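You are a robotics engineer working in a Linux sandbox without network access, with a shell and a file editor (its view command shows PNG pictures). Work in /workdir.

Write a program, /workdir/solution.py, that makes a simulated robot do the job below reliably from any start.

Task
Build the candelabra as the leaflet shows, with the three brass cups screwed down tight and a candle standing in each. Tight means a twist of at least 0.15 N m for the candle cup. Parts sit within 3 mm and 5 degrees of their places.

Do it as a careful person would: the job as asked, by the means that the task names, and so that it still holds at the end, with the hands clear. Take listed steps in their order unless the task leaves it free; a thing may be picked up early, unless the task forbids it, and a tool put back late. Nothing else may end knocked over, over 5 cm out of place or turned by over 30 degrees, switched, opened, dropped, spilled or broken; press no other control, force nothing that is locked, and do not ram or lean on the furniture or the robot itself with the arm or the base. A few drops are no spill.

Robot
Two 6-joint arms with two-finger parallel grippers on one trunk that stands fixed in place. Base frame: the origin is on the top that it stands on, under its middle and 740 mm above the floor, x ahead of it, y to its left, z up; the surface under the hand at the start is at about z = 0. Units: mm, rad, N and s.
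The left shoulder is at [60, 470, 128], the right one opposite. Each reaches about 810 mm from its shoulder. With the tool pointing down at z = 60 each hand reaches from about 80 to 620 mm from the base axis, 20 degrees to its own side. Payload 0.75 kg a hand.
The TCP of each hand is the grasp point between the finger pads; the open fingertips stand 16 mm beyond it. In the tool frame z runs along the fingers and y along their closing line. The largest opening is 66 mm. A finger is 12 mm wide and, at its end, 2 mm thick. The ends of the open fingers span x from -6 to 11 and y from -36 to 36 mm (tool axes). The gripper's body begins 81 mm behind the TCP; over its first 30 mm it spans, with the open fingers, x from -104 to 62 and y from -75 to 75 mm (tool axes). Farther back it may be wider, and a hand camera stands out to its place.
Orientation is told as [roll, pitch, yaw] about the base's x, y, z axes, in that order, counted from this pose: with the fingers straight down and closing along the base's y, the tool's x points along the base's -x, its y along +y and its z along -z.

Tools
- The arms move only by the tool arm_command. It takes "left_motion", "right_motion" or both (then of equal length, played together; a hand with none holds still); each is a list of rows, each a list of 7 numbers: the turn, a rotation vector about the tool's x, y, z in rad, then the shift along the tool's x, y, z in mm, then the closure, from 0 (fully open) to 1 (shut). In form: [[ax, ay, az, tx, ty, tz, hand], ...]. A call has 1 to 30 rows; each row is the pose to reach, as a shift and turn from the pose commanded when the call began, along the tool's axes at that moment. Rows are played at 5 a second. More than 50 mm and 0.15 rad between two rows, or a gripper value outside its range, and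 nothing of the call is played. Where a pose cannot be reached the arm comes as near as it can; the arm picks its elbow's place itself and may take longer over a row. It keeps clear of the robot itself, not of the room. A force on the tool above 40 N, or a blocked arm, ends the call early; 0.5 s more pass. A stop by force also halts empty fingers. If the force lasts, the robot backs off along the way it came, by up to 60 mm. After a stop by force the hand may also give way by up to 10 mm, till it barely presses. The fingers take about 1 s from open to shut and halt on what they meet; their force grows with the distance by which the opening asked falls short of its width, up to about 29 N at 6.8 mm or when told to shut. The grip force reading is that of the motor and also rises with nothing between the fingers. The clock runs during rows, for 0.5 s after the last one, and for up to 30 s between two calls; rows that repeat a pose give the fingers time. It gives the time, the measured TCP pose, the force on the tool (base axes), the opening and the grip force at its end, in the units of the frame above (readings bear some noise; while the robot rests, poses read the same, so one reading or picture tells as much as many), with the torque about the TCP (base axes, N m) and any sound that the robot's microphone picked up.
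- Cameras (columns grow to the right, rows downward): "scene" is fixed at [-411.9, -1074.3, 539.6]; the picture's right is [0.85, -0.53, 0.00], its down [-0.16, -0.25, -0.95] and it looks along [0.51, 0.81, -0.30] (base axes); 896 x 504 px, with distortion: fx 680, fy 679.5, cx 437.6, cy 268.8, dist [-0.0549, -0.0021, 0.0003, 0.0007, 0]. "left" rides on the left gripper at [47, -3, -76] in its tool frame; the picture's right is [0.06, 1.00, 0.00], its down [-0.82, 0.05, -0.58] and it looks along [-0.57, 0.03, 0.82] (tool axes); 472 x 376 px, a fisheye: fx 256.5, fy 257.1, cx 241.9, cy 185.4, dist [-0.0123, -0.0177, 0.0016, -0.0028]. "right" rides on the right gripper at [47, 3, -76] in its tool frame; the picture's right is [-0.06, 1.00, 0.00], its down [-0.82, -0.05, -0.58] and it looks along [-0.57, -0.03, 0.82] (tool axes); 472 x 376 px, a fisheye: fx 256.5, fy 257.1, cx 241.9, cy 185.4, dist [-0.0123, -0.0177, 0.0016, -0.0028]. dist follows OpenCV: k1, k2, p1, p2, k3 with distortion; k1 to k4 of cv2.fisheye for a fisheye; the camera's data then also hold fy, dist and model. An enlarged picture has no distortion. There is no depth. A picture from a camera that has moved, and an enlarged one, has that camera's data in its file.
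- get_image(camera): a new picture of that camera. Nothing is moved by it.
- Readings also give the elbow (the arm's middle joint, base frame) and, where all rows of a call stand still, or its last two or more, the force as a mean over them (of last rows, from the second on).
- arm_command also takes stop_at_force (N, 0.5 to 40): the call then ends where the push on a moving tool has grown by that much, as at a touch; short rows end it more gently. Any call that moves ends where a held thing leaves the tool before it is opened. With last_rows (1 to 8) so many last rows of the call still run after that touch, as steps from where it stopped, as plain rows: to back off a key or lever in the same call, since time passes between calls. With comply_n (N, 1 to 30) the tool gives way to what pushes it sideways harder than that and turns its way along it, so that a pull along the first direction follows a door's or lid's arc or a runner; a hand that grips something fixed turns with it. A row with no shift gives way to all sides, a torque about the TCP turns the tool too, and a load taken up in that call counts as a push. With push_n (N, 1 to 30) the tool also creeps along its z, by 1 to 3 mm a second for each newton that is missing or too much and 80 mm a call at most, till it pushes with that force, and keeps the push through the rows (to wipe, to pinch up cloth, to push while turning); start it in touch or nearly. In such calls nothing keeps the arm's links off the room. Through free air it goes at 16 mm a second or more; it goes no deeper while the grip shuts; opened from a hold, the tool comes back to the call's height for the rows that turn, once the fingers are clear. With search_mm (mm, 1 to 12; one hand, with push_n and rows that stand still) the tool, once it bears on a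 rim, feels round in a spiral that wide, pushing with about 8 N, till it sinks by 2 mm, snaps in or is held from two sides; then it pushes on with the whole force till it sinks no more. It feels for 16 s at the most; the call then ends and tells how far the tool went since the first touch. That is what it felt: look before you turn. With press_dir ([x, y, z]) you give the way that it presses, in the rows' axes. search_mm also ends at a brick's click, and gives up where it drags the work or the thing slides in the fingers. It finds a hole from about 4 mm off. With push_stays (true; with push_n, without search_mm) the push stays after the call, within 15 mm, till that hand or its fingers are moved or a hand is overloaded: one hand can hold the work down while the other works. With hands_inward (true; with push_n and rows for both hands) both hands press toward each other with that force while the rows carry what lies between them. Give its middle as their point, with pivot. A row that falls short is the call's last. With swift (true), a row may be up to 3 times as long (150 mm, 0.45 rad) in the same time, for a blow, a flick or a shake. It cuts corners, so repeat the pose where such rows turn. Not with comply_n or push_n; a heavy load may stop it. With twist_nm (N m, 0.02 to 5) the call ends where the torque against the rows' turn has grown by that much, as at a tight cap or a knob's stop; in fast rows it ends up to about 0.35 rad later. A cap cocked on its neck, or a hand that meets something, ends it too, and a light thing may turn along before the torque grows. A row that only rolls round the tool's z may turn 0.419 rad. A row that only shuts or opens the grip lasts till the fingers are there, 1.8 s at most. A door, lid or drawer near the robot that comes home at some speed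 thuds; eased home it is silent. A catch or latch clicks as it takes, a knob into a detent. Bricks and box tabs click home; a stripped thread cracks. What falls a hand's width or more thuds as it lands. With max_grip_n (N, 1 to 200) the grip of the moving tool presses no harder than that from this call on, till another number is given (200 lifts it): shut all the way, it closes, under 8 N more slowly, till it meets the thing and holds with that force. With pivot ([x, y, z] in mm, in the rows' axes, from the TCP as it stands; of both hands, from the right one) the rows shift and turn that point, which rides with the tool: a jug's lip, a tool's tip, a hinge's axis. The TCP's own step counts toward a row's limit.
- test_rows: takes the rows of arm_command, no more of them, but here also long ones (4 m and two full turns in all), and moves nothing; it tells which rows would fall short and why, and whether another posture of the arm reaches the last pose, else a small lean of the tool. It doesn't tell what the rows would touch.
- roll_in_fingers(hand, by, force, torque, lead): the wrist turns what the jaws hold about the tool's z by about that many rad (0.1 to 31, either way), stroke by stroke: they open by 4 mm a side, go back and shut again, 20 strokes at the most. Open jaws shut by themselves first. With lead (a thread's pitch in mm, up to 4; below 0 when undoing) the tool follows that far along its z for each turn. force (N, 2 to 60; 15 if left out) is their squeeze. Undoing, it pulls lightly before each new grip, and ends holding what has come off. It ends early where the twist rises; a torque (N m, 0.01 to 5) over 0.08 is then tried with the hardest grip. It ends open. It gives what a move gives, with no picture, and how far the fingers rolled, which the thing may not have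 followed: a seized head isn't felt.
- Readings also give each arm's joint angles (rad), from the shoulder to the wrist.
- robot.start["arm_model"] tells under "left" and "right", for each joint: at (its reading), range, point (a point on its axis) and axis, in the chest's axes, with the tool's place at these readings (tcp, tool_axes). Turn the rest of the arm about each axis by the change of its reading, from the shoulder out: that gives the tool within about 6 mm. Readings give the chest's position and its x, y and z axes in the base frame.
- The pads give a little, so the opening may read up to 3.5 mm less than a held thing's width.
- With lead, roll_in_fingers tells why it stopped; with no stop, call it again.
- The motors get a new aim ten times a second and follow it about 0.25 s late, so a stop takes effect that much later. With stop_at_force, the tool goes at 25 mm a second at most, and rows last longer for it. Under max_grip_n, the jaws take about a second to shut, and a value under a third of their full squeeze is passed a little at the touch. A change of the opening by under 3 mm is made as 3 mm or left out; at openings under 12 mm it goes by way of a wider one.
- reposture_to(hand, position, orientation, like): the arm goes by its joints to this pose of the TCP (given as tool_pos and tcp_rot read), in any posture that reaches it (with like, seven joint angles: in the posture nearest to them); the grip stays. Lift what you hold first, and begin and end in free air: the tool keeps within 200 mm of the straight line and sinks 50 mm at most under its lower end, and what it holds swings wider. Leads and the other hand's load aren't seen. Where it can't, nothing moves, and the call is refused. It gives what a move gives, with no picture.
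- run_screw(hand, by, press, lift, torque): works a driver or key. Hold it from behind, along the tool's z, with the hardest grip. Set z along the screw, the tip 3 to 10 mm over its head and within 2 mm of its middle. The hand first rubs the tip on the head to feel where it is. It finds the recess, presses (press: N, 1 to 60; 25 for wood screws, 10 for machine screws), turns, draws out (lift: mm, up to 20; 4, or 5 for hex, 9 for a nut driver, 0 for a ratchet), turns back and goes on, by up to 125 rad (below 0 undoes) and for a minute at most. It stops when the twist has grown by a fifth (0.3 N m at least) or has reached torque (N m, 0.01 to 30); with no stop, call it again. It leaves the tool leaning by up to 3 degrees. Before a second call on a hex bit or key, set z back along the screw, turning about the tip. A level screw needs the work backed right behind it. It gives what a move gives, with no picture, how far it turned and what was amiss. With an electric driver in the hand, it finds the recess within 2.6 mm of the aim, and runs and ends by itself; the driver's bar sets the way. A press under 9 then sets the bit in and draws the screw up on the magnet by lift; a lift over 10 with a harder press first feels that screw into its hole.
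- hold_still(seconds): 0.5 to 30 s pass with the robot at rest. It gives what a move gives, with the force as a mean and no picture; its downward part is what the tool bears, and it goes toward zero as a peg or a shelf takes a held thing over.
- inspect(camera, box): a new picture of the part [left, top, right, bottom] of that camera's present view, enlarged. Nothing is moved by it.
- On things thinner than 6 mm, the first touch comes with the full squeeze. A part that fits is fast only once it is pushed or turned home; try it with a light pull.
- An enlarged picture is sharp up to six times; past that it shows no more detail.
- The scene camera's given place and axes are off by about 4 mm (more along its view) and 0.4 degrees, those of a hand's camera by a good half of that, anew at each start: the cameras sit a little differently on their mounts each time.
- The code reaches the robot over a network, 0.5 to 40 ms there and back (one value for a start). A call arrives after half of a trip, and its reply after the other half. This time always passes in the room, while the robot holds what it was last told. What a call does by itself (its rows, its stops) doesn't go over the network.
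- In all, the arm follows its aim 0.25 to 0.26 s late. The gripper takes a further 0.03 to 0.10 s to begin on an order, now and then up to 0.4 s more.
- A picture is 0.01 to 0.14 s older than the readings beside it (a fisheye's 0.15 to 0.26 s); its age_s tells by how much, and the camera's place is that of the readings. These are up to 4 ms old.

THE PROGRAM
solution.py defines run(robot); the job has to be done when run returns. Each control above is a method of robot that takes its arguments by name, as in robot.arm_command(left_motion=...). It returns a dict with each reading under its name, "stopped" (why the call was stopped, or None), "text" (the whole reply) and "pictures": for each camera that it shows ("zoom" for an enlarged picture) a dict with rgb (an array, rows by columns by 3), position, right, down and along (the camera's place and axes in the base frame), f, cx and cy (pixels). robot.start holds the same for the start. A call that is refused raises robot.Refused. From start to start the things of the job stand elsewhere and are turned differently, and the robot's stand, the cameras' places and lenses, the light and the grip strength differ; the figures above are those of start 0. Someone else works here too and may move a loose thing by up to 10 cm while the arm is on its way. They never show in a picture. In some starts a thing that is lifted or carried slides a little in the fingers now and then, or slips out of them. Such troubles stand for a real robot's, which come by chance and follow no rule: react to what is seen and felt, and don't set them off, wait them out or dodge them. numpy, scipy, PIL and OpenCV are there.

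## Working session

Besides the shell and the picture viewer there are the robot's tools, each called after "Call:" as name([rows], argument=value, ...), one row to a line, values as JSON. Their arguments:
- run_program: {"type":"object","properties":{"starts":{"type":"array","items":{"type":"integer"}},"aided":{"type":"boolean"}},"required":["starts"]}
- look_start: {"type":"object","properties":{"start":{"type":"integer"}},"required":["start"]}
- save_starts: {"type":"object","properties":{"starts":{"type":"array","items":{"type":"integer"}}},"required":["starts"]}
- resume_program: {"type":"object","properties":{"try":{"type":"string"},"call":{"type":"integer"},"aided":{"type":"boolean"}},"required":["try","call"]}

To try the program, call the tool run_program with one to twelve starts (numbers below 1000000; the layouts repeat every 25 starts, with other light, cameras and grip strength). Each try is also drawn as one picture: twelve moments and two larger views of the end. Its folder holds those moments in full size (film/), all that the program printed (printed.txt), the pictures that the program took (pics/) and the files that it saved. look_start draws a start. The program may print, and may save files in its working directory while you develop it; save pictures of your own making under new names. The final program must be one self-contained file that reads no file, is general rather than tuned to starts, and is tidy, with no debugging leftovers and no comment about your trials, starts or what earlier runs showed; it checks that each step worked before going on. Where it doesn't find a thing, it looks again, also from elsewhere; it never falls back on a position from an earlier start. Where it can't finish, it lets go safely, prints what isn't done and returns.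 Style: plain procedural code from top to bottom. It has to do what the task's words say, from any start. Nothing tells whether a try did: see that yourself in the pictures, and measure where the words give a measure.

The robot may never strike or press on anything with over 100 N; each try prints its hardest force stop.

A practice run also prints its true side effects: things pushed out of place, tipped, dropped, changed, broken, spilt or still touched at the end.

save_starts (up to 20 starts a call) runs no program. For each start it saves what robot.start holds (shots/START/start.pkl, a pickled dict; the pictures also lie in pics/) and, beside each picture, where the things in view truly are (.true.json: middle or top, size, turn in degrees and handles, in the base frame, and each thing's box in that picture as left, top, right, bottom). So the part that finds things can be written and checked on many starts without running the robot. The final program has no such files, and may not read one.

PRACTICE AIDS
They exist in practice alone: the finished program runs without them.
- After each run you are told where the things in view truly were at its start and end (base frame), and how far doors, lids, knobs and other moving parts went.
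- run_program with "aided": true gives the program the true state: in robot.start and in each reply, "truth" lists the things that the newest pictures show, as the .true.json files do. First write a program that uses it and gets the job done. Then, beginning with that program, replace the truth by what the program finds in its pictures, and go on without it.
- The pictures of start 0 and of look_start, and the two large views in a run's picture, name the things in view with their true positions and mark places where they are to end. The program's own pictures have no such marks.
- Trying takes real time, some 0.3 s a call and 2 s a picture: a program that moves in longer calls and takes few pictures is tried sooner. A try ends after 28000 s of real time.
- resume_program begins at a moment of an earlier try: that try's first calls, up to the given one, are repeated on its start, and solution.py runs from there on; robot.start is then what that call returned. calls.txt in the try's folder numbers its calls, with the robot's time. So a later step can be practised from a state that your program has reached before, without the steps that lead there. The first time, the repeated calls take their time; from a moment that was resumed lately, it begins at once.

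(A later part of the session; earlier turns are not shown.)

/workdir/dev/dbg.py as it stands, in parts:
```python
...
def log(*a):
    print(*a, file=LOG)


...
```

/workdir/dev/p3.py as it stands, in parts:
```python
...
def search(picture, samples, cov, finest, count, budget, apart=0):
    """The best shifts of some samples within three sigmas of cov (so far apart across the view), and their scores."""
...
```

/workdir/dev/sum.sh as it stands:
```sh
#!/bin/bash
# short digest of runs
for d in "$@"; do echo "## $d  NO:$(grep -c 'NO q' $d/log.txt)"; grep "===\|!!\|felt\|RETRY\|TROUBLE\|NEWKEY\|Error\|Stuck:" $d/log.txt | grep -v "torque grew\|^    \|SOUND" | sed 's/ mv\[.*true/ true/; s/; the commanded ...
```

Call:
run_program(starts=[1,31,41,43,34,30,36,7,39,4], aided=true)

```text
start 1: the program ran to its end; ended at 1233 s after 1040 calls; force stops 0; side effects: none; picture: runs/028_start1/film.png
truly, at the start (base frame, mm): candelabra foot middle [298.0, 180.0, 83.0], turned -75.0 degrees; china stem middle [245.0, -200.0, 50.0], turned 180.0 degrees; brass collar middle [261.0, -255.0, 19.0], turned -178.0 degrees; brass arm middle [320.0, -260.0, 42.0], turned -90.0 degrees; drip pan middle [269.0, 472.0, 19.0], turned -174.0 degrees; dinner candle middle [415.0, -235.0, 78.0], turned 180.0 degrees; drip pan middle [248.0, 400.0, 19.0], turned 180.0 degrees; dinner candle middle [415.0, -295.0, 78.0], turned 180.0 degrees; drip pan middle [248.0, 315.0, 19.0], turned 180.0 degrees; dinner candle middle [415.0, -355.0, 78.0], turned 180.0 degrees; candle cup middle [332.0, 485.0, 30.0], turned 180.0 degrees; candle cup middle [332.0, 400.0, 30.0], turned 180.0 degrees; candle cup middle [332.0, 315.0, 30.0], turned 180.0 degrees;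 leaflet middle [571.0, 378.0, 133.0], turned -109.0 degrees
truly, at the end (base frame, mm): candelabra foot middle [265.0, 42.0, 83.0], turned -90.0 degrees; china stem middle [265.0, 43.0, 72.0], turned 151.0 degrees; brass collar middle [265.0, 43.0, 116.0], turned -46.0 degrees; brass arm middle [265.0, 43.0, 125.0], turned 21.0 degrees; drip pan middle [349.0, 74.0, 143.0], turned -137.0 degrees; dinner candle middle [349.0, 75.0, 227.0], turned -46.0 degrees; drip pan middle [181.0, 11.0, 143.0], turned -138.0 degrees; dinner candle middle [265.0, 42.0, 243.0], turned -53.0 degrees; drip pan middle [265.0, 43.0, 159.0], turned 52.0 degrees; dinner candle middle [181.0, 11.0, 227.0], turned 153.0 degrees; candle cup middle [349.0, 75.0, 160.0], turned 170.0 degrees; candle cup middle [181.0, 10.0, 160.0], turned -81.0 degrees; candle cup middle [265.0, 42.0, 176.0], turned -83.0 degrees; leaflet middle [571.0, 378.0, 133.0], turned -109.0 degrees; jar medallion middle [210.0, 700.0, 16.0], turned -90.0 degrees
Setback: the hand does not get to the cup
Setback: there is no free way
DONE

start 31: the program ran to its end; ended at 1169 s after 1030 calls; force stops 0; side effects: none; picture: runs/028_start31/film.png
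truly, at the start (base frame, mm): candelabra foot middle [246.0, 92.0, 83.0], turned -109.0 degrees; china stem middle [245.0, -250.0, 50.0], turned 180.0 degrees; brass collar middle [275.0, -328.0, 19.0], turned 174.0 degrees; brass arm middle [320.0, -310.0, 42.0], turned -90.0 degrees; drip pan middle [248.0, 435.0, 19.0], turned 180.0 degrees; dinner candle middle [415.0, -285.0, 78.0], turned 180.0 degrees; drip pan middle [248.0, 350.0, 19.0], turned 180.0 degrees; dinner candle middle [415.0, -345.0, 78.0], turned 180.0 degrees; drip pan middle [273.0, 266.0, 19.0], turned -178.0 degrees; dinner candle middle [415.0, -405.0, 78.0], turned 180.0 degrees; candle cup middle [332.0, 435.0, 30.0], turned 180.0 degrees; candle cup middle [332.0, 350.0, 30.0], turned 180.0 degrees; candle cup middle [332.0, 265.0, 30.0], turned 180.0 degrees; leaflet middle [655.0, 305.0, 133.0], turned -93.0 degrees
truly, at the end (base frame, mm): candelabra foot middle [265.0, 41.0, 83.0], turned -105.0 degrees; china stem middle [265.0, 41.0, 72.0], turned -115.0 degrees; brass collar middle [265.0, 41.0, 116.0], turned -91.0 degrees; brass arm middle [265.0, 41.0, 125.0], turned 24.0 degrees; drip pan middle [347.0, 78.0, 143.0], turned 24.0 degrees; dinner candle middle [347.0, 78.0, 227.0], turned -53.0 degrees; drip pan middle [184.0, 4.0, 143.0], turned 69.0 degrees; dinner candle middle [265.0, 41.0, 243.0], turned -38.0 degrees; drip pan middle [266.0, 41.0, 159.0], turned -127.0 degrees; dinner candle middle [183.0, 4.0, 227.0], turned -27.0 degrees; candle cup middle [347.0, 78.0, 160.0], turned -67.0 degrees; candle cup middle [183.0, 4.0, 160.0], turned -93.0 degrees; candle cup middle [265.0, 41.0, 176.0], turned 6.0 degrees; jar medallion middle [210.0, 650.0, 16.0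], turned -90.0 degrees
DONE

start 41: the program ran to its end; ended at 1163 s after 994 calls; force stops 0; side effects: none; picture: runs/028_start41/film.png
truly, at the start (base frame, mm): candelabra foot middle [192.0, 183.0, 83.0], turned -103.0 degrees; china stem middle [195.0, -200.0, 50.0], turned 180.0 degrees; brass collar middle [197.0, -263.0, 19.0], turned 161.0 degrees; brass arm middle [270.0, -260.0, 42.0], turned -90.0 degrees; drip pan middle [198.0, 485.0, 19.0], turned 180.0 degrees; dinner candle middle [365.0, -235.0, 78.0], turned 180.0 degrees; drip pan middle [198.0, 400.0, 19.0], turned 180.0 degrees; dinner candle middle [365.0, -295.0, 78.0], turned 180.0 degrees; drip pan middle [198.0, 313.0, 19.0], turned 179.0 degrees; dinner candle middle [365.0, -355.0, 78.0], turned 180.0 degrees; candle cup middle [282.0, 485.0, 30.0], turned 180.0 degrees; candle cup middle [282.0, 400.0, 30.0], turned 180.0 degrees; candle cup middle [282.0, 315.0, 30.0], turned 180.0 degrees; leaflet middle [475.0, 351.0, 133.0], turned -103.0 degrees
truly, at the end (base frame, mm): candelabra foot middle [256.0, 39.0, 83.0], turned -68.0 degrees; china stem middle [257.0, 39.0, 72.0], turned 142.0 degrees; brass collar middle [256.0, 39.0, 116.0], turned -102.0 degrees; brass arm middle [256.0, 39.0, 125.0], turned -157.0 degrees; drip pan middle [174.0, 2.0, 143.0], turned -138.0 degrees; dinner candle middle [338.0, 74.0, 227.0], turned -67.0 degrees; drip pan middle [338.0, 74.0, 143.0], turned -148.0 degrees; dinner candle middle [256.0, 39.0, 243.0], turned -52.0 degrees; drip pan middle [256.0, 39.0, 159.0], turned 75.0 degrees; dinner candle middle [174.0, 3.0, 227.0], turned 154.0 degrees; candle cup middle [173.0, 3.0, 160.0], turned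 166.0 degrees; candle cup middle [338.0, 74.0, 160.0], turned -85.0 degrees; candle cup middle [256.0, 39.0, 176.0], turned -100.0 degrees; leaflet middle [475.0, 351.0, 133.0], turned -103.0 degrees; jar medallion middle [160.0, 700.0, 16.0], turned -90.0 degrees
Setback: there is no free way
DONE

start 43: the program ran to its end; ended at 1230 s after 1078 calls; force stops 0; side effects: none; picture: runs/028_start43/film.png
truly, at the start (base frame, mm): candelabra foot middle [245.0, 116.0, 83.0], turned -85.0 degrees; china stem middle [245.0, -250.0, 50.0], turned 180.0 degrees; brass collar middle [266.0, -315.0, 19.0], turned 155.0 degrees; brass arm middle [320.0, -310.0, 42.0], turned -90.0 degrees; drip pan middle [270.0, 446.0, 19.0], turned -180.0 degrees; dinner candle middle [415.0, -285.0, 78.0], turned 180.0 degrees; drip pan middle [264.0, 373.0, 19.0], turned 179.0 degrees; dinner candle middle [415.0, -345.0, 78.0], turned 180.0 degrees; drip pan middle [270.0, 294.0, 19.0], turned -174.0 degrees; dinner candle middle [415.0, -405.0, 78.0], turned 180.0 degrees; candle cup middle [332.0, 435.0, 30.0], turned 180.0 degrees; candle cup middle [332.0, 350.0, 30.0], turned 180.0 degrees; candle cup middle [332.0, 265.0, 30.0], turned 180.0 degrees; leaflet middle [610.0, 294.0, 133.0], turned -75.0 degrees
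truly, at the end (base frame, mm): candelabra foot middle [273.0, 45.0, 83.0], turned -94.0 degrees; china stem middle [274.0, 45.0, 72.0], turned 64.0 degrees; brass collar middle [272.0, 45.0, 116.0], turned -98.0 degrees; brass arm middle [273.0, 46.0, 125.0], turned 18.0 degrees; drip pan middle [359.0, 72.0, 143.0], turned -126.0 degrees; dinner candle middle [359.0, 73.0, 227.0], turned -77.0 degrees; drip pan middle [188.0, 18.0, 143.0], turned -3.0 degrees; dinner candle middle [273.0, 45.0, 243.0], turned -51.0 degrees; drip pan middle [273.0, 45.0, 159.0], turned -11.0 degrees; dinner candle middle [187.0, 18.0, 227.0], turned 155.0 degrees; candle cup middle [359.0, 73.0, 160.0], turned -71.0 degrees; candle cup middle [187.0, 18.0, 160.0], turned -78.0 degrees; candle cup middle [273.0, 45.0, 176.0], turned -91.0 degrees; jar medallion middle [210.0, 650.0, 16.0], turned -90.0 degrees; leaflet middle [610.0, 294.0, 133.0], turned -75.0 degrees
Setback: the stem is not where it was expected
Setback: there is no free way
DONE

start 34: the program ran to its end; ended at 1184 s after 1065 calls; force stops 0; side effects: none; picture: runs/028_start34/film.png
truly, at the start (base frame, mm): candelabra foot middle [276.0, 135.0, 83.0], turned -90.0 degrees; china stem middle [245.0, -250.0, 50.0], turned 180.0 degrees; brass collar middle [258.0, -346.0, 19.0], turned 178.0 degrees; brass arm middle [320.0, -310.0, 42.0], turned -90.0 degrees; drip pan middle [248.0, 435.0, 19.0], turned 180.0 degrees; dinner candle middle [415.0, -285.0, 78.0], turned 180.0 degrees; drip pan middle [248.0, 350.0, 19.0], turned 180.0 degrees; dinner candle middle [415.0, -345.0, 78.0], turned 180.0 degrees; drip pan middle [273.0, 259.0, 19.0], turned 175.0 degrees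; dinner candle middle [415.0, -405.0, 78.0], turned 180.0 degrees; candle cup middle [332.0, 435.0, 30.0], turned 180.0 degrees; candle cup middle [332.0, 350.0, 30.0], turned 180.0 degrees; candle cup middle [332.0, 265.0, 30.0], turned 180.0 degrees; leaflet middle [622.0, 244.0, 133.0], turned -86.0 degrees
truly, at the end (base frame, mm): candelabra foot middle [256.0, 48.0, 83.0], turned -107.0 degrees; china stem middle [256.0, 48.0, 72.0], turned 103.0 degrees; brass collar middle [256.0, 48.0, 116.0], turned -177.0 degrees; brass arm middle [256.0, 48.0, 125.0], turned 26.0 degrees; drip pan middle [337.0, 87.0, 143.0], turned -157.0 degrees; dinner candle middle [337.0, 87.0, 227.0], turned -53.0 degrees; drip pan middle [174.0, 9.0, 143.0], turned -102.0 degrees; dinner candle middle [256.0, 48.0, 243.0], turned -53.0 degrees; drip pan middle [256.0, 48.0, 159.0], turned 90.0 degrees; dinner candle middle [174.0, 9.0, 227.0], turned 154.0 degrees; candle cup middle [337.0, 87.0, 160.0], turned 170.0 degrees; candle cup middle [175.0, 9.0, 160.0], turned -91.0 degrees; candle cup middle [256.0, 48.0, 176.0], turned -83.0 degrees; jar medallion middle [210.0, 650.0, 16.0], turned -90.0 degrees
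Setback: there is no free way
DONE

start 30: the program ran to its end; ended at 1165 s after 991 calls; force stops 0; side effects: none; picture: runs/028_start30/film.png
truly, at the start (base frame, mm): candelabra foot middle [242.0, 139.0, 83.0], turned -84.0 degrees; china stem middle [195.0, -200.0, 50.0], turned 180.0 degrees; brass collar middle [193.0, -282.0, 19.0], turned 178.0 degrees; brass arm middle [270.0, -260.0, 42.0], turned -90.0 degrees; drip pan middle [198.0, 485.0, 19.0], turned 180.0 degrees; dinner candle middle [365.0, -235.0, 78.0], turned 180.0 degrees; drip pan middle [198.0, 400.0, 19.0], turned 180.0 degrees; dinner candle middle [365.0, -295.0, 78.0], turned 180.0 degrees; drip pan middle [198.0, 315.0, 19.0], turned 180.0 degrees; dinner candle middle [365.0, -355.0, 78.0], turned 180.0 degrees; candle cup middle [282.0, 485.0, 30.0], turned 180.0 degrees; candle cup middle [282.0, 400.0, 30.0], turned 180.0 degrees; candle cup middle [282.0, 315.0, 30.0], turned 180.0 degrees; leaflet middle [510.0, 407.0, 133.0], turned -91.0 degrees
truly, at the end (base frame, mm): candelabra foot middle [274.0, 47.0, 83.0], turned -71.0 degrees; china stem middle [274.0, 47.0, 72.0], turned 85.0 degrees; brass collar middle [274.0, 47.0, 116.0], turned -94.0 degrees; brass arm middle [274.0, 47.0, 125.0], turned -157.0 degrees; drip pan middle [191.0, 11.0, 143.0], turned -138.0 degrees; dinner candle middle [357.0, 82.0, 227.0], turned -80.0 degrees; drip pan middle [357.0, 82.0, 143.0], turned -115.0 degrees; dinner candle middle [274.0, 47.0, 243.0], turned -68.0 degrees; drip pan middle [275.0, 47.0, 159.0], turned 88.0 degrees; dinner candle middle [192.0, 11.0, 227.0], turned 153.0 degrees; candle cup middle [191.0, 11.0, 160.0], turned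 -74.0 degrees; candle cup middle [357.0, 82.0, 160.0], turned -84.0 degrees; candle cup middle [274.0, 47.0, 176.0], turned -103.0 degrees; leaflet middle [510.0, 407.0, 133.0], turned -91.0 degrees; jar medallion middle [160.0, 700.0, 16.0], turned -90.0 degrees
Setback: there is no free way
DONE

start 36: the program ran to its end; ended at 1156 s after 1015 calls; force stops 0; side effects: none; picture: runs/028_start36/film.png
truly, at the start (base frame, mm): candelabra foot middle [244.0, 145.0, 83.0], turned -66.0 degrees; china stem middle [195.0, -200.0, 50.0], turned 180.0 degrees; brass collar middle [225.0, -277.0, 19.0], turned -170.0 degrees; brass arm middle [270.0, -260.0, 42.0], turned -90.0 degrees; drip pan middle [198.0, 485.0, 19.0], turned 180.0 degrees; dinner candle middle [365.0, -235.0, 78.0], turned 180.0 degrees; drip pan middle [198.0, 400.0, 19.0], turned 180.0 degrees; dinner candle middle [365.0, -295.0, 78.0], turned 180.0 degrees; drip pan middle [198.0, 315.0, 19.0], turned 180.0 degrees; dinner candle middle [365.0, -355.0, 78.0], turned 180.0 degrees; candle cup middle [282.0, 485.0, 30.0], turned 180.0 degrees; candle cup middle [282.0, 400.0, 30.0], turned 180.0 degrees; candle cup middle [282.0, 315.0, 30.0], turned 180.0 degrees; leaflet middle [543.0, 374.0, 133.0], turned -107.0 degrees
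truly, at the end (base frame, mm): candelabra foot middle [256.0, 34.0, 83.0], turned -44.0 degrees; china stem middle [256.0, 35.0, 72.0], turned 146.0 degrees; brass collar middle [256.0, 34.0, 116.0], turned -95.0 degrees; brass arm middle [255.0, 35.0, 125.0], turned -155.0 degrees; drip pan middle [173.0, -4.0, 143.0], turned -138.0 degrees; dinner candle middle [337.0, 72.0, 227.0], turned -51.0 degrees; drip pan middle [336.0, 72.0, 143.0], turned 69.0 degrees; dinner candle middle [256.0, 35.0, 243.0], turned -51.0 degrees; drip pan middle [255.0, 34.0, 159.0], turned 111.0 degrees; dinner candle middle [173.0, -3.0, 227.0], turned 154.0 degrees; candle cup middle [173.0, -3.0, 160.0], turned 168.0 degrees; candle cup middle [337.0, 72.0, 160.0], turned -69.0 degrees; candle cup middle [256.0, 34.0, 176.0], turned -85.0 degrees; leaflet middle [543.0, 374.0, 133.0], turned -107.0 degrees
Setback: there is no free way
DONE

start 7: the program ran to its end; ended at 1148 s after 1012 calls; force stops 0; side effects: none; picture: runs/028_start7/film.png
truly, at the start (base frame, mm): candelabra foot middle [259.0, 96.0, 83.0], turned -105.0 degrees; china stem middle [245.0, -250.0, 50.0], turned 180.0 degrees; brass collar middle [253.0, -335.0, 19.0], turned -177.0 degrees; brass arm middle [320.0, -310.0, 42.0], turned -90.0 degrees; drip pan middle [272.0, 440.0, 19.0], turned 177.0 degrees; dinner candle middle [415.0, -285.0, 78.0], turned 180.0 degrees; drip pan middle [248.0, 350.0, 19.0], turned 180.0 degrees; dinner candle middle [415.0, -345.0, 78.0], turned 180.0 degrees; drip pan middle [248.0, 265.0, 19.0], turned 180.0 degrees; dinner candle middle [415.0, -405.0, 78.0], turned 180.0 degrees; candle cup middle [332.0, 435.0, 30.0], turned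 180.0 degrees; candle cup middle [332.0, 350.0, 30.0], turned 180.0 degrees; candle cup middle [332.0, 265.0, 30.0], turned 180.0 degrees; leaflet middle [597.0, 341.0, 133.0], turned -80.0 degrees
truly, at the end (base frame, mm): candelabra foot middle [270.0, 49.0, 83.0], turned -116.0 degrees; china stem middle [270.0, 48.0, 72.0], turned 99.0 degrees; brass collar middle [270.0, 49.0, 116.0], turned -50.0 degrees; brass arm middle [270.0, 49.0, 125.0], turned 20.0 degrees; drip pan middle [354.0, 79.0, 143.0], turned 15.0 degrees; dinner candle middle [355.0, 79.0, 227.0], turned -49.0 degrees; drip pan middle [185.0, 18.0, 143.0], turned 80.0 degrees; dinner candle middle [270.0, 49.0, 243.0], turned -38.0 degrees; drip pan middle [271.0, 48.0, 159.0], turned -163.0 degrees; dinner candle middle [186.0, 18.0, 227.0], turned -26.0 degrees; candle cup middle [355.0, 79.0, 160.0], turned -69.0 degrees; candle cup middle [185.0, 18.0, 160.0], turned -98.0 degrees; candle cup middle [270.0, 49.0, 176.0], turned -89.0 degrees; jar medallion middle [210.0, 650.0, 16.0], turned -90.0 degrees; leaflet middle [597.0, 341.0, 133.0], turned -80.0 degrees
DONE

start 39: the program ran to its end; ended at 1242 s after 1086 calls; force stops 0; side effects: none; picture: runs/028_start39/film.png
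truly, at the start (base frame, mm): candelabra foot middle [319.0, 138.0, 83.0], turned -58.0 degrees; china stem middle [245.0, -200.0, 50.0], turned 180.0 degrees; brass collar middle [242.0, -327.0, 19.0], turned 175.0 degrees; brass arm middle [320.0, -260.0, 42.0], turned -90.0 degrees; drip pan middle [248.0, 483.0, 19.0], turned 179.0 degrees; dinner candle middle [415.0, -235.0, 78.0], turned 180.0 degrees; drip pan middle [248.0, 400.0, 19.0], turned 180.0 degrees; dinner candle middle [415.0, -295.0, 78.0], turned 180.0 degrees; drip pan middle [267.0, 330.0, 19.0], turned 176.0 degrees; dinner candle middle [415.0, -355.0, 78.0], turned 180.0 degrees; candle cup middle [332.0, 485.0, 30.0], turned 180.0 degrees; candle cup middle [332.0, 400.0, 30.0], turned 180.0 degrees; candle cup middle [332.0, 315.0, 30.0], turned 180.0 degrees; leaflet middle [593.0, 368.0, 133.0], turned -88.0 degrees
truly, at the end (base frame, mm): candelabra foot middle [260.0, 53.0, 83.0], turned -78.0 degrees; china stem middle [261.0, 53.0, 72.0], turned -107.0 degrees; brass collar middle [260.0, 53.0, 116.0], turned 103.0 degrees; brass arm middle [260.0, 53.0, 125.0], turned 28.0 degrees; drip pan middle [340.0, 96.0, 143.0], turned 32.0 degrees; dinner candle middle [339.0, 95.0, 227.0], turned -37.0 degrees; drip pan middle [181.0, 11.0, 143.0], turned 66.0 degrees; dinner candle middle [260.0, 53.0, 243.0], turned -52.0 degrees; drip pan middle [260.0, 53.0, 159.0], turned 29.0 degrees; dinner candle middle [181.0, 10.0, 227.0], turned -27.0 degrees; candle cup middle [340.0, 95.0, 160.0], turned 118.0 degrees; candle cup middle [181.0, 11.0, 160.0], turned -96.0 degrees; candle cup middle [260.0, 53.0, 176.0], turned -15.0 degrees; leaflet middle [593.0, 368.0, 133.0],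 turned -88.0 degrees; jar medallion middle [210.0, 700.0, 16.0], turned -90.0 degrees; brass bridge middle [120.0, 700.0, 24.0], turned -90.0 degrees
Setback: the hand does not get to the cup
DONE

start 4: the program ran to its end; ended at 1197 s after 1047 calls; force stops 0; side effects: none; picture: runs/028_start4/film.png
truly, at the start (base frame, mm): candelabra foot middle [238.0, 123.0, 83.0], turned -95.0 degrees; china stem middle [195.0, -200.0, 50.0], turned 180.0 degrees; brass collar middle [217.0, -344.0, 19.0], turned 179.0 degrees; brass arm middle [270.0, -260.0, 42.0], turned -90.0 degrees; drip pan middle [224.0, 482.0, 19.0], turned 175.0 degrees; dinner candle middle [365.0, -235.0, 78.0], turned 180.0 degrees; drip pan middle [198.0, 400.0, 19.0], turned 180.0 degrees; dinner candle middle [365.0, -295.0, 78.0], turned 180.0 degrees; drip pan middle [198.0, 315.0, 19.0], turned 180.0 degrees; dinner candle middle [365.0, -355.0, 78.0], turned 180.0 degrees; candle cup middle [282.0, 485.0, 30.0], turned 180.0 degrees; candle cup middle [282.0, 400.0, 30.0], turned 180.0 degrees; candle cup middle [282.0, 315.0, 30.0], turned 180.0 degrees; leaflet middle [444.0, 337.0, 133.0], turned -93.0 degrees
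truly, at the end (base frame, mm): candelabra foot middle [253.0, 38.0, 83.0], turned -52.0 degrees; china stem middle [253.0, 38.0, 72.0], turned -136.0 degrees; brass collar middle [253.0, 38.0, 116.0], turned -46.0 degrees; brass arm middle [253.0, 38.0, 125.0], turned -157.0 degrees; drip pan middle [169.0, 3.0, 143.0], turned -167.0 degrees; dinner candle middle [335.0, 73.0, 227.0], turned -78.0 degrees; drip pan middle [335.0, 72.0, 143.0], turned 74.0 degrees; dinner candle middle [253.0, 38.0, 243.0], turned -67.0 degrees; drip pan middle [253.0, 38.0, 159.0], turned -94.0 degrees; dinner candle middle [170.0, 3.0, 227.0], turned -40.0 degrees; candle cup middle [170.0, 3.0, 160.0], turned 160.0 degrees; candle cup middle [336.0, 73.0, 160.0], turned 174.0 degrees; candle cup middle [253.0, 38.0, 176.0], turned -84.0 degrees; leaflet middle [444.0, 337.0, 133.0], turned -93.0 degrees; jar medallion middle [160.0, 700.0, 16.0], turned -90.0 degrees
Setback: the foot is not where it was expected
Setback: the foot slipped out of the fingers
Setback: the hand does not get to the cup
DONE
```

```bash
cd /workdir; bash dev/sum.sh runs/028_* | cut -c1-150 | sed 's/in \([0-9]*\) steps, drift/\1st d/' | awk '{printf "%s | ", $0} /^$/{print ""}' | cut -c1-700
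```

```text
## runs/028_start1  NO:12 | s_find:1.1 s_stack:146.2 [232] RETRY | s_pans:304.3 s_cups:442.4 [543] TROUBLE the hand does not get to the cup | [652] felt 0.279 8st d 0.5, gap 28.1 28.1 | [821] felt 0.240 9st d 3.1, gap 28.9 28.1 | [1018] felt 0.314 4st d 0.4, gap 28.1 28.1 | s_candles:1024.3 [1133] TROUBLE there is no free way |  | 
## runs/028_start30  NO:5 | s_find:1.1 s_stack:146.0 s_pans:273.6 [319] RETRY | [331] RETRY | s_cups:425.2 [462] RETRY | [610] felt 0.305 8st d 0.5, gap 28.2 28.2 | [809] felt 0.280 2st d 0.1, gap 28.8 28.8 | [971] felt 0.297 2st d 0.0, gap 28.8 28.8 | s_candles:977.4 [1073] TROUBLE there is no free way |  | 
## runs/028_start31  NO:7 | s_find:1.1 s_stack:143.8 s_pans:275.7 s_cups:411.0 [595] felt 0.296 9st d 0.2, gap 28.1 28.1 | [779] felt 0.295 4st d 0.4, gap 28.1 28.1 | [973] felt 0.295 4st d 0.2, gap 28.1 28.1 | s_candles:979.4  | ## runs/028_start34  NO:5 | s_find:1.1 s_stack:142.7 s_pans:272.8 s_cups:393.5 [582] felt 0.299 8st d 0.4, gap 28.1 28.1 | [774] felt 0.304 6st d 0.3, gap 28.1 28.1 | [818] RETRY | [975] felt 0.303 3st d 0.7, gap 28.1 28.1 | s_candles:981.6 [1088] TROUBLE there is no free way |  | 
## runs/028_start36  NO:4 | s_find:1.1 s_stack:143.8 s_pans:277.8 s_cups:409.2 [580] felt 0.276 9st d 0.3, gap 28.6 28.6 | [763] felt 0.280 2st d 0.5, gap 28.0 28.0 | [956] felt 0.275 2st d 0.1, gap 28.6 28.6 | s_candles:962.0 [1063] TROUBLE there is no free way |  | 
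## runs/028_start39  NO:9 | s_find:1.1 s_stack:143.0 s_pans:277.6 [323] RETRY | [333] RETRY | s_cups:440.3 [482] RETRY | [646] felt 0.303 12st d 0.6, gap 28.7 28.7 | [832] felt 0.284 3st d 0.1, gap 27.9 27.9 | [879] RETRY | [888] RETRY | [1006] TROUBLE the hand does not get to the cup | [1044] felt 0.410 2st d 0.2, gap 28.7 28.5 | s_candles:1050.9  | ## runs/028_start4  NO:11 | s_find:1.1 [118] TROUBLE the foot is not where it was expected | [126] !! stopped in row 5 (left hand): the held thing left the tool |  | [126] TROUBLE the foot slipped out of the fingers | s_stack:181.5 s_pans:310.9 s_cups:433.1 [493] TROUBLE the hand does not get to the cup | [618] felt 0.202 12st d 0.7, gap 28.1 28
## runs/028_start43  NO:25 | s_find:1.1 s_stack:159.3 [183] TROUBLE the stem is not where it was expected | s_pans:308.5 s_cups:447.8 [642] felt 0.273 12st d 1.3, gap 28.1 28.1 | [830] felt 0.270 4st d 0.1, gap 28.1 28.1 | [1027] felt 0.283 3st d 0.1, gap 28.1 28.1 | s_candles:1033.9 [1133] TROUBLE there is no free way |  | 
## runs/028_start7  NO:6 | s_find:1.1 s_stack:142.2 s_pans:269.4 s_cups:395.3 [581] felt 0.263 12st d 0.6, gap 28.1 27.9 | [744] felt 0.316 3st d 0.0, gap 28.3 28.3 | [787] RETRY | [799] RETRY | [961] felt 0.305 8st d 2.5, gap 28.6 27.9 | s_candles:966.8  | 
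```

```bash
cd /workdir && for r in 1 39 4; do echo "## $r"; grep -B12 "TROUBLE the hand does not get" runs/028_start$r/log.txt | cut -c1-150; done; echo; grep -B9 -A3 "TROUBLE there is no free" runs/028_start41/log.txt | cut -c1-150
```

```text
## 1
[524] rolled q5 2.29 tcp[263.   44.  191.2] aim-read[ 1.2 -1.   3.7] F[0.3, -2.0, 8.2] tw0.01 gap28.1 grip21.7
[525] rolled q5 2.55 tcp[263.   44.1 191.1] aim-read[ 1.2 -1.1  3.8] F[2.6, -4.9, 12.5] tw0.01 gap28.1 grip22.0
[538]  see#205 l foot ok q0.89 s0 sh1.0 mv[-0.3  0.5 -0.5][ 0.1 -0.  -0. ] d252 err[-2.   2.6  0. ] true[265.0, 42.0, 83.0] tilt0 yaw-89.0
[538]  see#206 l arm ok q0.68 s0 sh0.5 mv[ 0.1  0.2 -0. ][ 0.   0.  -0.1] d135 err[-2.   2.4 -0.1] true[265.0, 43.0, 125.0] tilt0 yaw23.0
[538]  see#207 l cup ok q0.93 s3 sh1.0 mv[-0.3  1.  -3.4][-0.1  0.   0. ] d96 err[-1.9  3.  -1.6] true[265.0, 42.0, 178.0] tilt0 yaw105.0
[538] placed cup [ 0.2 -0.5  2.7] [ 0.1 -0. ] True
[538]    home [-1.9 -0.9 -1.7] [-0.1 -0.1  0. ]
[540]    home [ 0.  -0.4  1.2] [-0.1  0.1 -0. ]
[540]    home [ 0.5 -0.7  0.3] [-0.1  0.1 -0. ]
[541]    home [ 0.3  1.7 -1.2] [-0.6 -0.1  0. ]
[542]    home [-0.2  0.4  1.1] [ 0.4  0.1 -0. ]
[543]    home [ 0.1  2.2 -3.5] [-0.7 -0.2  0. ]
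[543] TROUBLE the hand does not get to the cup
## 39
[987] rolled q5 1.92 tcp[348.3  89.6 173.1] aim-read[-3.5 -0.8  3.4] F[2.7, -1.6, 2.8] tw0.05 gap28.3 grip33.0
[988] rolled q5 2.05 tcp[348.2  89.5 173.1] aim-read[-3.4 -0.7  3.4] F[-0.8, 1.0, 0.1] tw0.05 gap28.3 grip33.7
[988] rolled q5 2.17 tcp[348.2  89.3 173. ] aim-read[-3.4 -0.5  3.5] F[-1.0, 1.0, 2.1] tw0.04 gap28.3 grip33.4
[989] rolled q5 2.29 tcp[348.3  89.3 172.9] aim-read[-3.5 -0.5  3.5] F[-2.1, 4.8, -0.1] tw0.08 gap28.3 grip32.7
[990] rolled q5 2.40 tcp[348.2  89.2 172.8] aim-read[-3.4 -0.4  3.6] F[0.5, 0.4, 3.8] tw0.02 gap28.3 grip32.5
[1002]  see#287 l foot ok q0.59 s1 sh1.0 mv[-1.8  0.6  1.6][-0.1 -0.  -0. ] d249 err[ 5.6 -7.5  0. ] true[260.0, 53.0, 83.0] tilt0 yaw-77.0
[1002]  see#288 l arm ok q0.66 s1 sh1.0 mv[-0.1  0.3  0. ][ 0.1 -1.3  1.8] d138 err[ 7.5 -6.4  0. ] true[260.0, 53.0, 125.0] tilt0 yaw29.0
[1002]  see#289 l cup ok q0.91 s2 sh1.0 mv[-0.4  0.2 -1.7][0.2 0.2 0.1] d101 err[ 7.6 -6.6 -0.1] true[339.0, 96.0, 161.0] tilt0 yaw25.0
[1002] placed cup [0.  0.4 0.8] [-0.3 -0.1] True
[1002]    home [ 4.7 -1.  -3.5] [-0.4 -0.1 -0. ]
[1005]    home [-0.2  0.4  1.1] [ 0.  -0.1 -0. ]
[1006]    home [-1.   1.2 -3.4] [-0.3 -0.3 -0. ]
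[1006] TROUBLE the hand does not get to the cup
## 4
[476]  see#206 l foot ok q0.88 s0 sh1.0 mv[ 0.5  0.8 -0.4][0.1 0.1 0. ] d254 err[9.7 5.2 0. ] true[252.0, 38.0, 83.0] tilt0 yaw-49.0
[476]  see#207 l arm ok q0.72 s0 sh0.6 mv[-0.   0.1  0.2][ 0.   0.2 -0.1] d138 err[ 9.1  5.5 -0.1] true[252.0, 38.0, 125.0] tilt0 yaw-153.0
[476]  see#208 l cup ok q0.89 s1 sh1.0 mv[-0.1  0.7 -0.1][1.4 0.4 0.3] d99 err[10.6  4.5  1.2] true[252.0, 38.0, 179.0] tilt0 yaw39.0
[476] caught [ 0.3 -1.1  4.3]
[489]  see#209 l foot ok q0.90 s0 sh1.0 mv[-0.1 -0.3 -0.7][ 0. -0. -0.] d254 err[9.2 5.2 0. ] true[252.0, 38.0, 83.0] tilt0 yaw-49.0
[489]  see#210 l arm ok q0.73 s0 sh0.6 mv[0.2 0.3 0.1][ 0.   0.1 -0.3] d138 err[ 9.   5.2 -0.2] true[252.0, 38.0, 125.0] tilt0 yaw-153.0
[489]  see#211 l cup ok q0.93 s4 sh1.0 mv[-0.1  1.3 -4. ][-0.1 -0.  -0. ] d98 err[ 9.   5.  -2.6] true[252.0, 38.0, 179.0] tilt0 yaw39.0
[489] placed cup [-0.4 -0.4  3.2] [-0.1 -0. ] True
[489]    home [-0.7 -1.4 -1.1] [ 0.1 -0.3 -0. ]
[491]    home [-0.7  0.6 -0.9] [-0.3 -0.1 -0. ]
[492]    home [-0.   0.   3.5] [0.5 0.4 0. ]
[493]    home [-0.4  0.6 -3.1] [-0.6 -0.1  0. ]
[493] TROUBLE the hand does not get to the cup

[1055]   offset [ 1.   1.8 -5.6] [-0.2 -0.2] [-1.1, -2.8, 2.1]
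[1057]   offset [  0.7   0.8 -12.4] [0.3 0.4] [6.5, 16.4, 4.6]
[1057]   offset [  0.7   0.8 -12.4] [0.3 0.4] [6.5, 16.4, 4.6]
[1059]   offset [  0.6   1.1 -21.8] [-0.3 -0.4] [-1.6, -4.6, 6.1]
[1063]  see#298 r foot ok q0.74 s0 sh0.7 mv[-0.2  0.9  1.2][-0.1 -0.  -0. ] d307 err[ 1.5 -0.4 -0. ] true[256.0, 39.0, 83.0] tilt0 yaw-68.0
[1063]  see#299 r arm ok q0.49 s0 sh0.9 mv[-0.2  0.  -0.1][-0.  -0.2 -0.1] d198 err[1.9 0.7 0. ] true[256.0, 39.0, 125.0] tilt0 yaw-157.0
[1063]  see#300 r candle ok q0.90 s2 sh1.0 mv[ 0.3 -1.   3.4][ 1.7 -0.   0. ] d128 err[2.7 0.1 1. ] true[256.0, 39.0, 243.0] tilt0 yaw-52.0
[1063] placed candle [ 0.1 -0.2 -1.4] [-0.8 -1. ] True
[1063] grip candle q0 cost 2.4 34.37746770784939
[1066] TROUBLE there is no free way
[1072]  see#301 r foot ok q0.69 s0 sh1.0 mv[-0.2  0.1 -0.1][-0.  0.  0.] d327 err[ 2.4  0.7 -0. ] true[256.0, 39.0, 83.0] tilt0 yaw-68.0
[1072]  see#302 r arm ok q0.55 s0 sh0.9 mv[-0.  -0.   0.1][ 0.1 -0.1  0. ] d219 err[2.4 0.7 0. ] true[256.0, 39.0, 125.0] tilt0 yaw-157.0
[1080] try candle 1.17 at [ 375. -357.   -8.] [0. 0. 1.]
```

```bash
cd /workdir && python3 - <<'EOF'
import re, glob, numpy as np
for d in sorted(glob.glob('runs/028_*')):
    L = open(d + '/log.txt').read().splitlines()
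    tw = [(i, float(re.search(r'tw(-?[\d.]+)', l).group(1)), float(re.search(r'q5 (-?[\d.]+)', l).group(1)), l) for i, l in enumerate(L) if 'rolled' in l]
    base = [t for _, t, q, _ in tw if q > -2.4 and t < 0.1]
    print(d[-7:], 'base %.3f sd %.3f' % (np.mean(base), np.std(base)), 'grip', re.search(r'grip([\d.]+)', tw[5][3]).group(1))
    for i, l in enumerate(L):
        if 'felt' in l:
            n = int(re.search(r'in (\d+) steps', l).group(1))
            print('    ', l[:17], ' '.join('%.2f' % t for j, t, q, _ in tw if i - n - 3 <= j < i))
EOF
grep -n "felt" runs/028_start4/log.txt; grep "\[60[0-9]\]\|\[61[0-9]\]\|\[62[0-9]\]" runs/028_start4/log.txt | cut -c1-140 | tail -12; grep "l foot ok" runs/028_start4/log.txt | sed 's/ see.*yaw/ /' | tr '\n' ' ' | cut -c1-1200
```

```text
_start1 base 0.037 sd 0.022 grip 22.0
     [652] felt 0.279  0.08 0.08 0.16 0.17 0.18 0.20 0.23 0.19 0.26 0.27 0.29
     [821] felt 0.240  0.01 0.10 0.15 0.13 0.04 0.16 0.20 0.18 0.19 0.26 0.24 0.24
     [1018] felt 0.314 0.06 0.08 0.19 0.20 0.22 0.27 0.34
start30 base 0.043 sd 0.022 grip 32.6
     [610] felt 0.305  0.09 0.08 0.13 0.14 0.16 0.18 0.22 0.25 0.30 0.31 0.35
     [809] felt 0.280  0.03 0.09 0.15 0.22 0.28
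     [971] felt 0.297  0.07 0.11 0.22 0.25 0.35
start31 base 0.037 sd 0.020 grip 23.1
     [595] felt 0.296  0.01 0.11 0.14 0.10 0.13 0.14 0.17 0.18 0.25 0.24 0.29 0.31
     [779] felt 0.295  0.04 0.08 0.22 0.23 0.24 0.26 0.31
     [973] felt 0.295  0.04 0.06 0.12 0.18 0.24 0.26 0.32
start34 base 0.038 sd 0.023 grip 21.0
     [582] felt 0.299  0.10 0.09 0.15 0.17 0.19 0.21 0.22 0.26 0.26 0.27 0.31
     [774] felt 0.304  0.06 0.07 0.17 0.20 0.24 0.20 0.30 0.25 0.31
     [975] felt 0.303  0.10 0.08 0.26 0.27 0.30 0.29
start36 base 0.037 sd 0.022 grip 33.6
     [580] felt 0.276  0.07 0.09 0.14 0.11 0.12 0.15 0.13 0.20 0.19 0.22 0.25 0.28
     [763] felt 0.280  0.04 0.14 0.28 0.24 0.29
     [956] felt 0.275  0.04 0.05 0.20 0.21 0.30
start39 base 0.039 sd 0.029 grip 33.3
     [646] felt 0.303  0.09 0.08 0.09 0.11 0.10 0.15 0.15 0.17 0.13 0.17 0.18 0.23 0.27 0.27 0.35
     [832] felt 0.284  0.02 0.08 0.19 0.24 0.28 0.30
     [1044] felt 0.410 0.04 -0.24 0.05 0.45
_start4 base 0.042 sd 0.022 grip 21.8
     [618] felt 0.202  0.05 0.05 0.14 0.10 0.08 0.08 0.15 0.12 0.10 0.16 0.17 0.16 0.22 0.22 0.20
     [641] felt 0.297  0.06 0.25 0.26 0.30
     [817] felt 0.298  0.06 0.11 0.17 0.26 0.30
     [1010] felt 0.278 0.05 0.03 0.11 0.10 0.10 0.18 0.14 0.19 0.25 0.27 0.28 0.31
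start41 base 0.040 sd 0.021 grip 32.3
     [576] felt 0.267  0.05 0.06 0.11 0.10 0.10 0.10 0.07 0.10 0.16 0.16 0.16 0.26 0.19 0.27 0.27
     [768] felt 0.309  0.03 0.01 0.12 0.17 0.22 0.26 0.30
     [957] felt 0.284  0.06 0.04 0.19 0.20 0.23 0.31
start43 base 0.044 sd 0.021 grip 29.5
     [642] felt 0.273  0.09 0.11 0.15 0.16 0.10 0.13 0.14 0.14 0.16 0.16 0.21 0.21 0.23 0.27 0.28
     [830] felt 0.270  0.05 0.07 0.11 0.16 0.21 0.20 0.28
     [1027] felt 0.283 0.06 0.05 0.18 0.22 0.29 0.32
_start7 base 0.041 sd 0.021 grip 33.2
     [581] felt 0.263  0.04 0.06 0.12 0.12 0.11 0.13 0.14 0.14 0.17 0.14 0.19 0.22 0.27 0.28 0.29
     [744] felt 0.316  0.04 0.06 0.21 0.24 0.23 0.33
     [961] felt 0.305  0.02 0.07 0.19 0.18 0.05 0.12 0.20 0.20 0.28 0.28 0.32
513:[618] felt 0.202 in 12 steps, drift 0.7, gap 28.1 28.1
524:[641] felt 0.297 in 3 steps, drift 0.1, gap 28.5 28.5
680:[817] felt 0.298 in 2 steps, drift 0.3, gap 28.1 28.1
840:[1010] felt 0.278 in 9 steps, drift 0.6, gap 28.3 28.3
[606] rolled q5 1.75 tcp[262.3  42.2 188.6] aim-read[-0.  -1.8  3.9] F[1.3, -2.4, 8.3] tw0.08 gap28.1 grip22.1
[606] rolled q5 1.79 tcp[262.3  42.2 188.6] aim-read[-0.  -1.8  3.9] F[1.5, -2.5, 7.9] tw0.08 gap28.1 grip21.5
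[607] rolled q5 1.82 tcp[262.3  42.2 188.6] aim-read[-0.  -1.8  3.9] F[0.8, -2.4, 8.2] tw0.15 gap28.1 grip22.3
[608] rolled q5 1.86 tcp[262.4  42.2 188.6] aim-read[-0.1 -1.8  3.8] F[2.0, -3.7, 7.9] tw0.12 gap28.1 grip21.9
[608] rolled q5 1.89 tcp[262.4  42.1 188.4] aim-read[-0.1 -1.7  4. ] F[-3.6, 6.8, 2.8] tw0.10 gap28.1 grip22.0
[609] rolled q5 1.93 tcp[262.4  42.1 188.4] aim-read[-0.1 -1.7  4. ] F[-1.5, 2.8, 6.1] tw0.16 gap28.1 grip22.1
[610] rolled q5 1.96 tcp[262.4  42.1 188.4] aim-read[-0.1 -1.7  4. ] F[-2.9, 6.7, 3.7] tw0.17 gap28.1 grip21.9
[612] rolled q5 1.99 tcp[262.5  42.  188.4] aim-read[-0.2 -1.6  4. ] F[-3.3, 5.0, 1.5] tw0.16 gap28.1 grip21.9
[613] rolled q5 2.03 tcp[262.6  42.  188.4] aim-read[-0.3 -1.6  4. ] F[1.9, -2.4, 8.4] tw0.22 gap28.1 grip22.1
[615] rolled q5 2.07 tcp[262.7  42.  188.3] aim-read[-0.4 -1.6  4.1] F[-0.1, -1.9, 6.8] tw0.22 gap28.1 grip21.9
[617] rolled q5 2.09 tcp[262.8  42.  188.2] aim-read[-0.5 -1.6  4.2] F[1.1, -1.4, 6.3] tw0.20 gap28.1 grip22.3
[618] felt 0.202 in 12 steps, drift 0.7, gap 28.1 28.1
[11]  -95.0 [11]  -95.0 [18]  -95.0 [24]  -95.0 [28]  -95.0 [108]  -95.0 [111]  -95.0 [113]  -95.0 [115]  -95.0 [135]  -79.0 [135]  -79.0 [135]  -79.0 [135]  -79.0 [141]  -79.0 [141]  -79.0 [147]  -79.0 [149]  -79.0 [151]  -79.0 [153]  -79.0 [156]  -78.0 [159]  -50.0 [165]  -49.0 [318]  -49.0 [340]  -49.0 [340]  -49.0 [343]  -49.0 [344]  -49.0 [346]  -49.0 [351]  -49.0 [375]  -49.0 [389]  -49.0 [415]  -49.0 [431]  -49.0 [459]  -49.0 [459]  -49.0 [461]  -49.0 [464]  -49.0 [466]  -49.0 [476]  -49.0 [489]  -49.0 [502]  -49.0 [506]  -49.0 [542]  -49.0 [570]  -50.0 [630]  -50.0 [643]  -50.0 [666]  -50.0 [686]  -50.0 [699]  -50.0 [729]  -51.0 [777]  -51.0 [820]  -52.0 [853]  -52.0 [870]  -52.0 [883]  -52.0 [910]  -51.0 [958]  -52.0 [1012]  -52.0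 
```

```bash
cd /workdir && python3 - <<'EOF'
import re, glob, numpy as np
for d in sorted(glob.glob('runs/028_*')):
    L = open(d + '/log.txt').read().splitlines()
    out, last = [], {}
    for i, l in enumerate(L):
        m = re.search(r'see#\d+ . (\w+) ok.*true\[(.*?)\].*yaw(-?\d+)', l)
        if m:
            last[m.group(1)] = int(m.group(3))
        if 'placed cup' in l and any('felt' in x for x in L[i - 7:i]):
            out.append(f"f{last['foot']} a{last['arm']} c{last['cup']}")
        if '=== s_cups' in l:
            out.append(f"[f{last['foot']} a{last['arm']}]")
    cups = {}
    for l in L[[i for i, l in enumerate(L) if '=== s_candles' in l][0]:]:
        m = re.search(r'see#\d+ . cup ok.*true\[(\d+).*yaw(-?\d+)', l)
        if m: cups[int(m.group(1)) // 70] = int(m.group(2))
    print(d[-7:], ' | '.join(out), '| end', f"f{last['foot']} a{last['arm']}", [cups[k] for k in sorted(cups)])
EOF
```

```text
_start1 [f-89 a23] | f-90 a22 c-83 | f-89 a23 c-79 | f-90 a21 c170 | end f-90 a21 [-81, -83, 170]
start30 [f-68 a-154] | f-69 a-155 c-102 | f-76 a-163 c-90 | f-71 a-157 c-74 | end f-71 a-157 [-74, -103, -84]
start31 [f-104 a26] | f-104 a26 c7 | f-103 a28 c-90 | f-105 a24 c-67 | end f-105 a24 [-93, 6, -67]
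start34 [f-108 a26] | f-107 a26 c-84 | f-106 a28 c-89 | f-107 a26 c170 | end f-107 a26 [-91, -83, 170]
start36 [f-44 a-155] | f-44 a-155 c-85 | f-47 a-159 c-73 | f-44 a-155 c168 | end f-44 a-155 [168, -85, -70]
start39 [f-74 a33] | f-74 a33 c-10 | f-73 a34 c-90 | f-78 a28 c118 | end f-78 a28 [-96, -15, 118]
_start4 [f-49 a-153] | f-50 a-154 c-78 | f-50 a-154 c-83 | f-52 a-157 c174 | f-52 a-157 c160 | end f-52 a-157 [160, -85, 173]
start41 [f-66 a-154] | f-67 a-155 c-99 | f-69 a-158 c-86 | f-68 a-157 c166 | end f-68 a-157 [166, -100, -85]
start43 [f-85 a27] | f-94 a25 c-91 | f-91 a22 c-74 | f-93 a18 c-71 | end f-94 a18 [-78, -91, -71]
_start7 [f-111 a26] | f-117 a20 c-89 | f-116 a21 c-97 | f-117 a20 c-69 | end f-116 a20 [-98, -89, -69]
```

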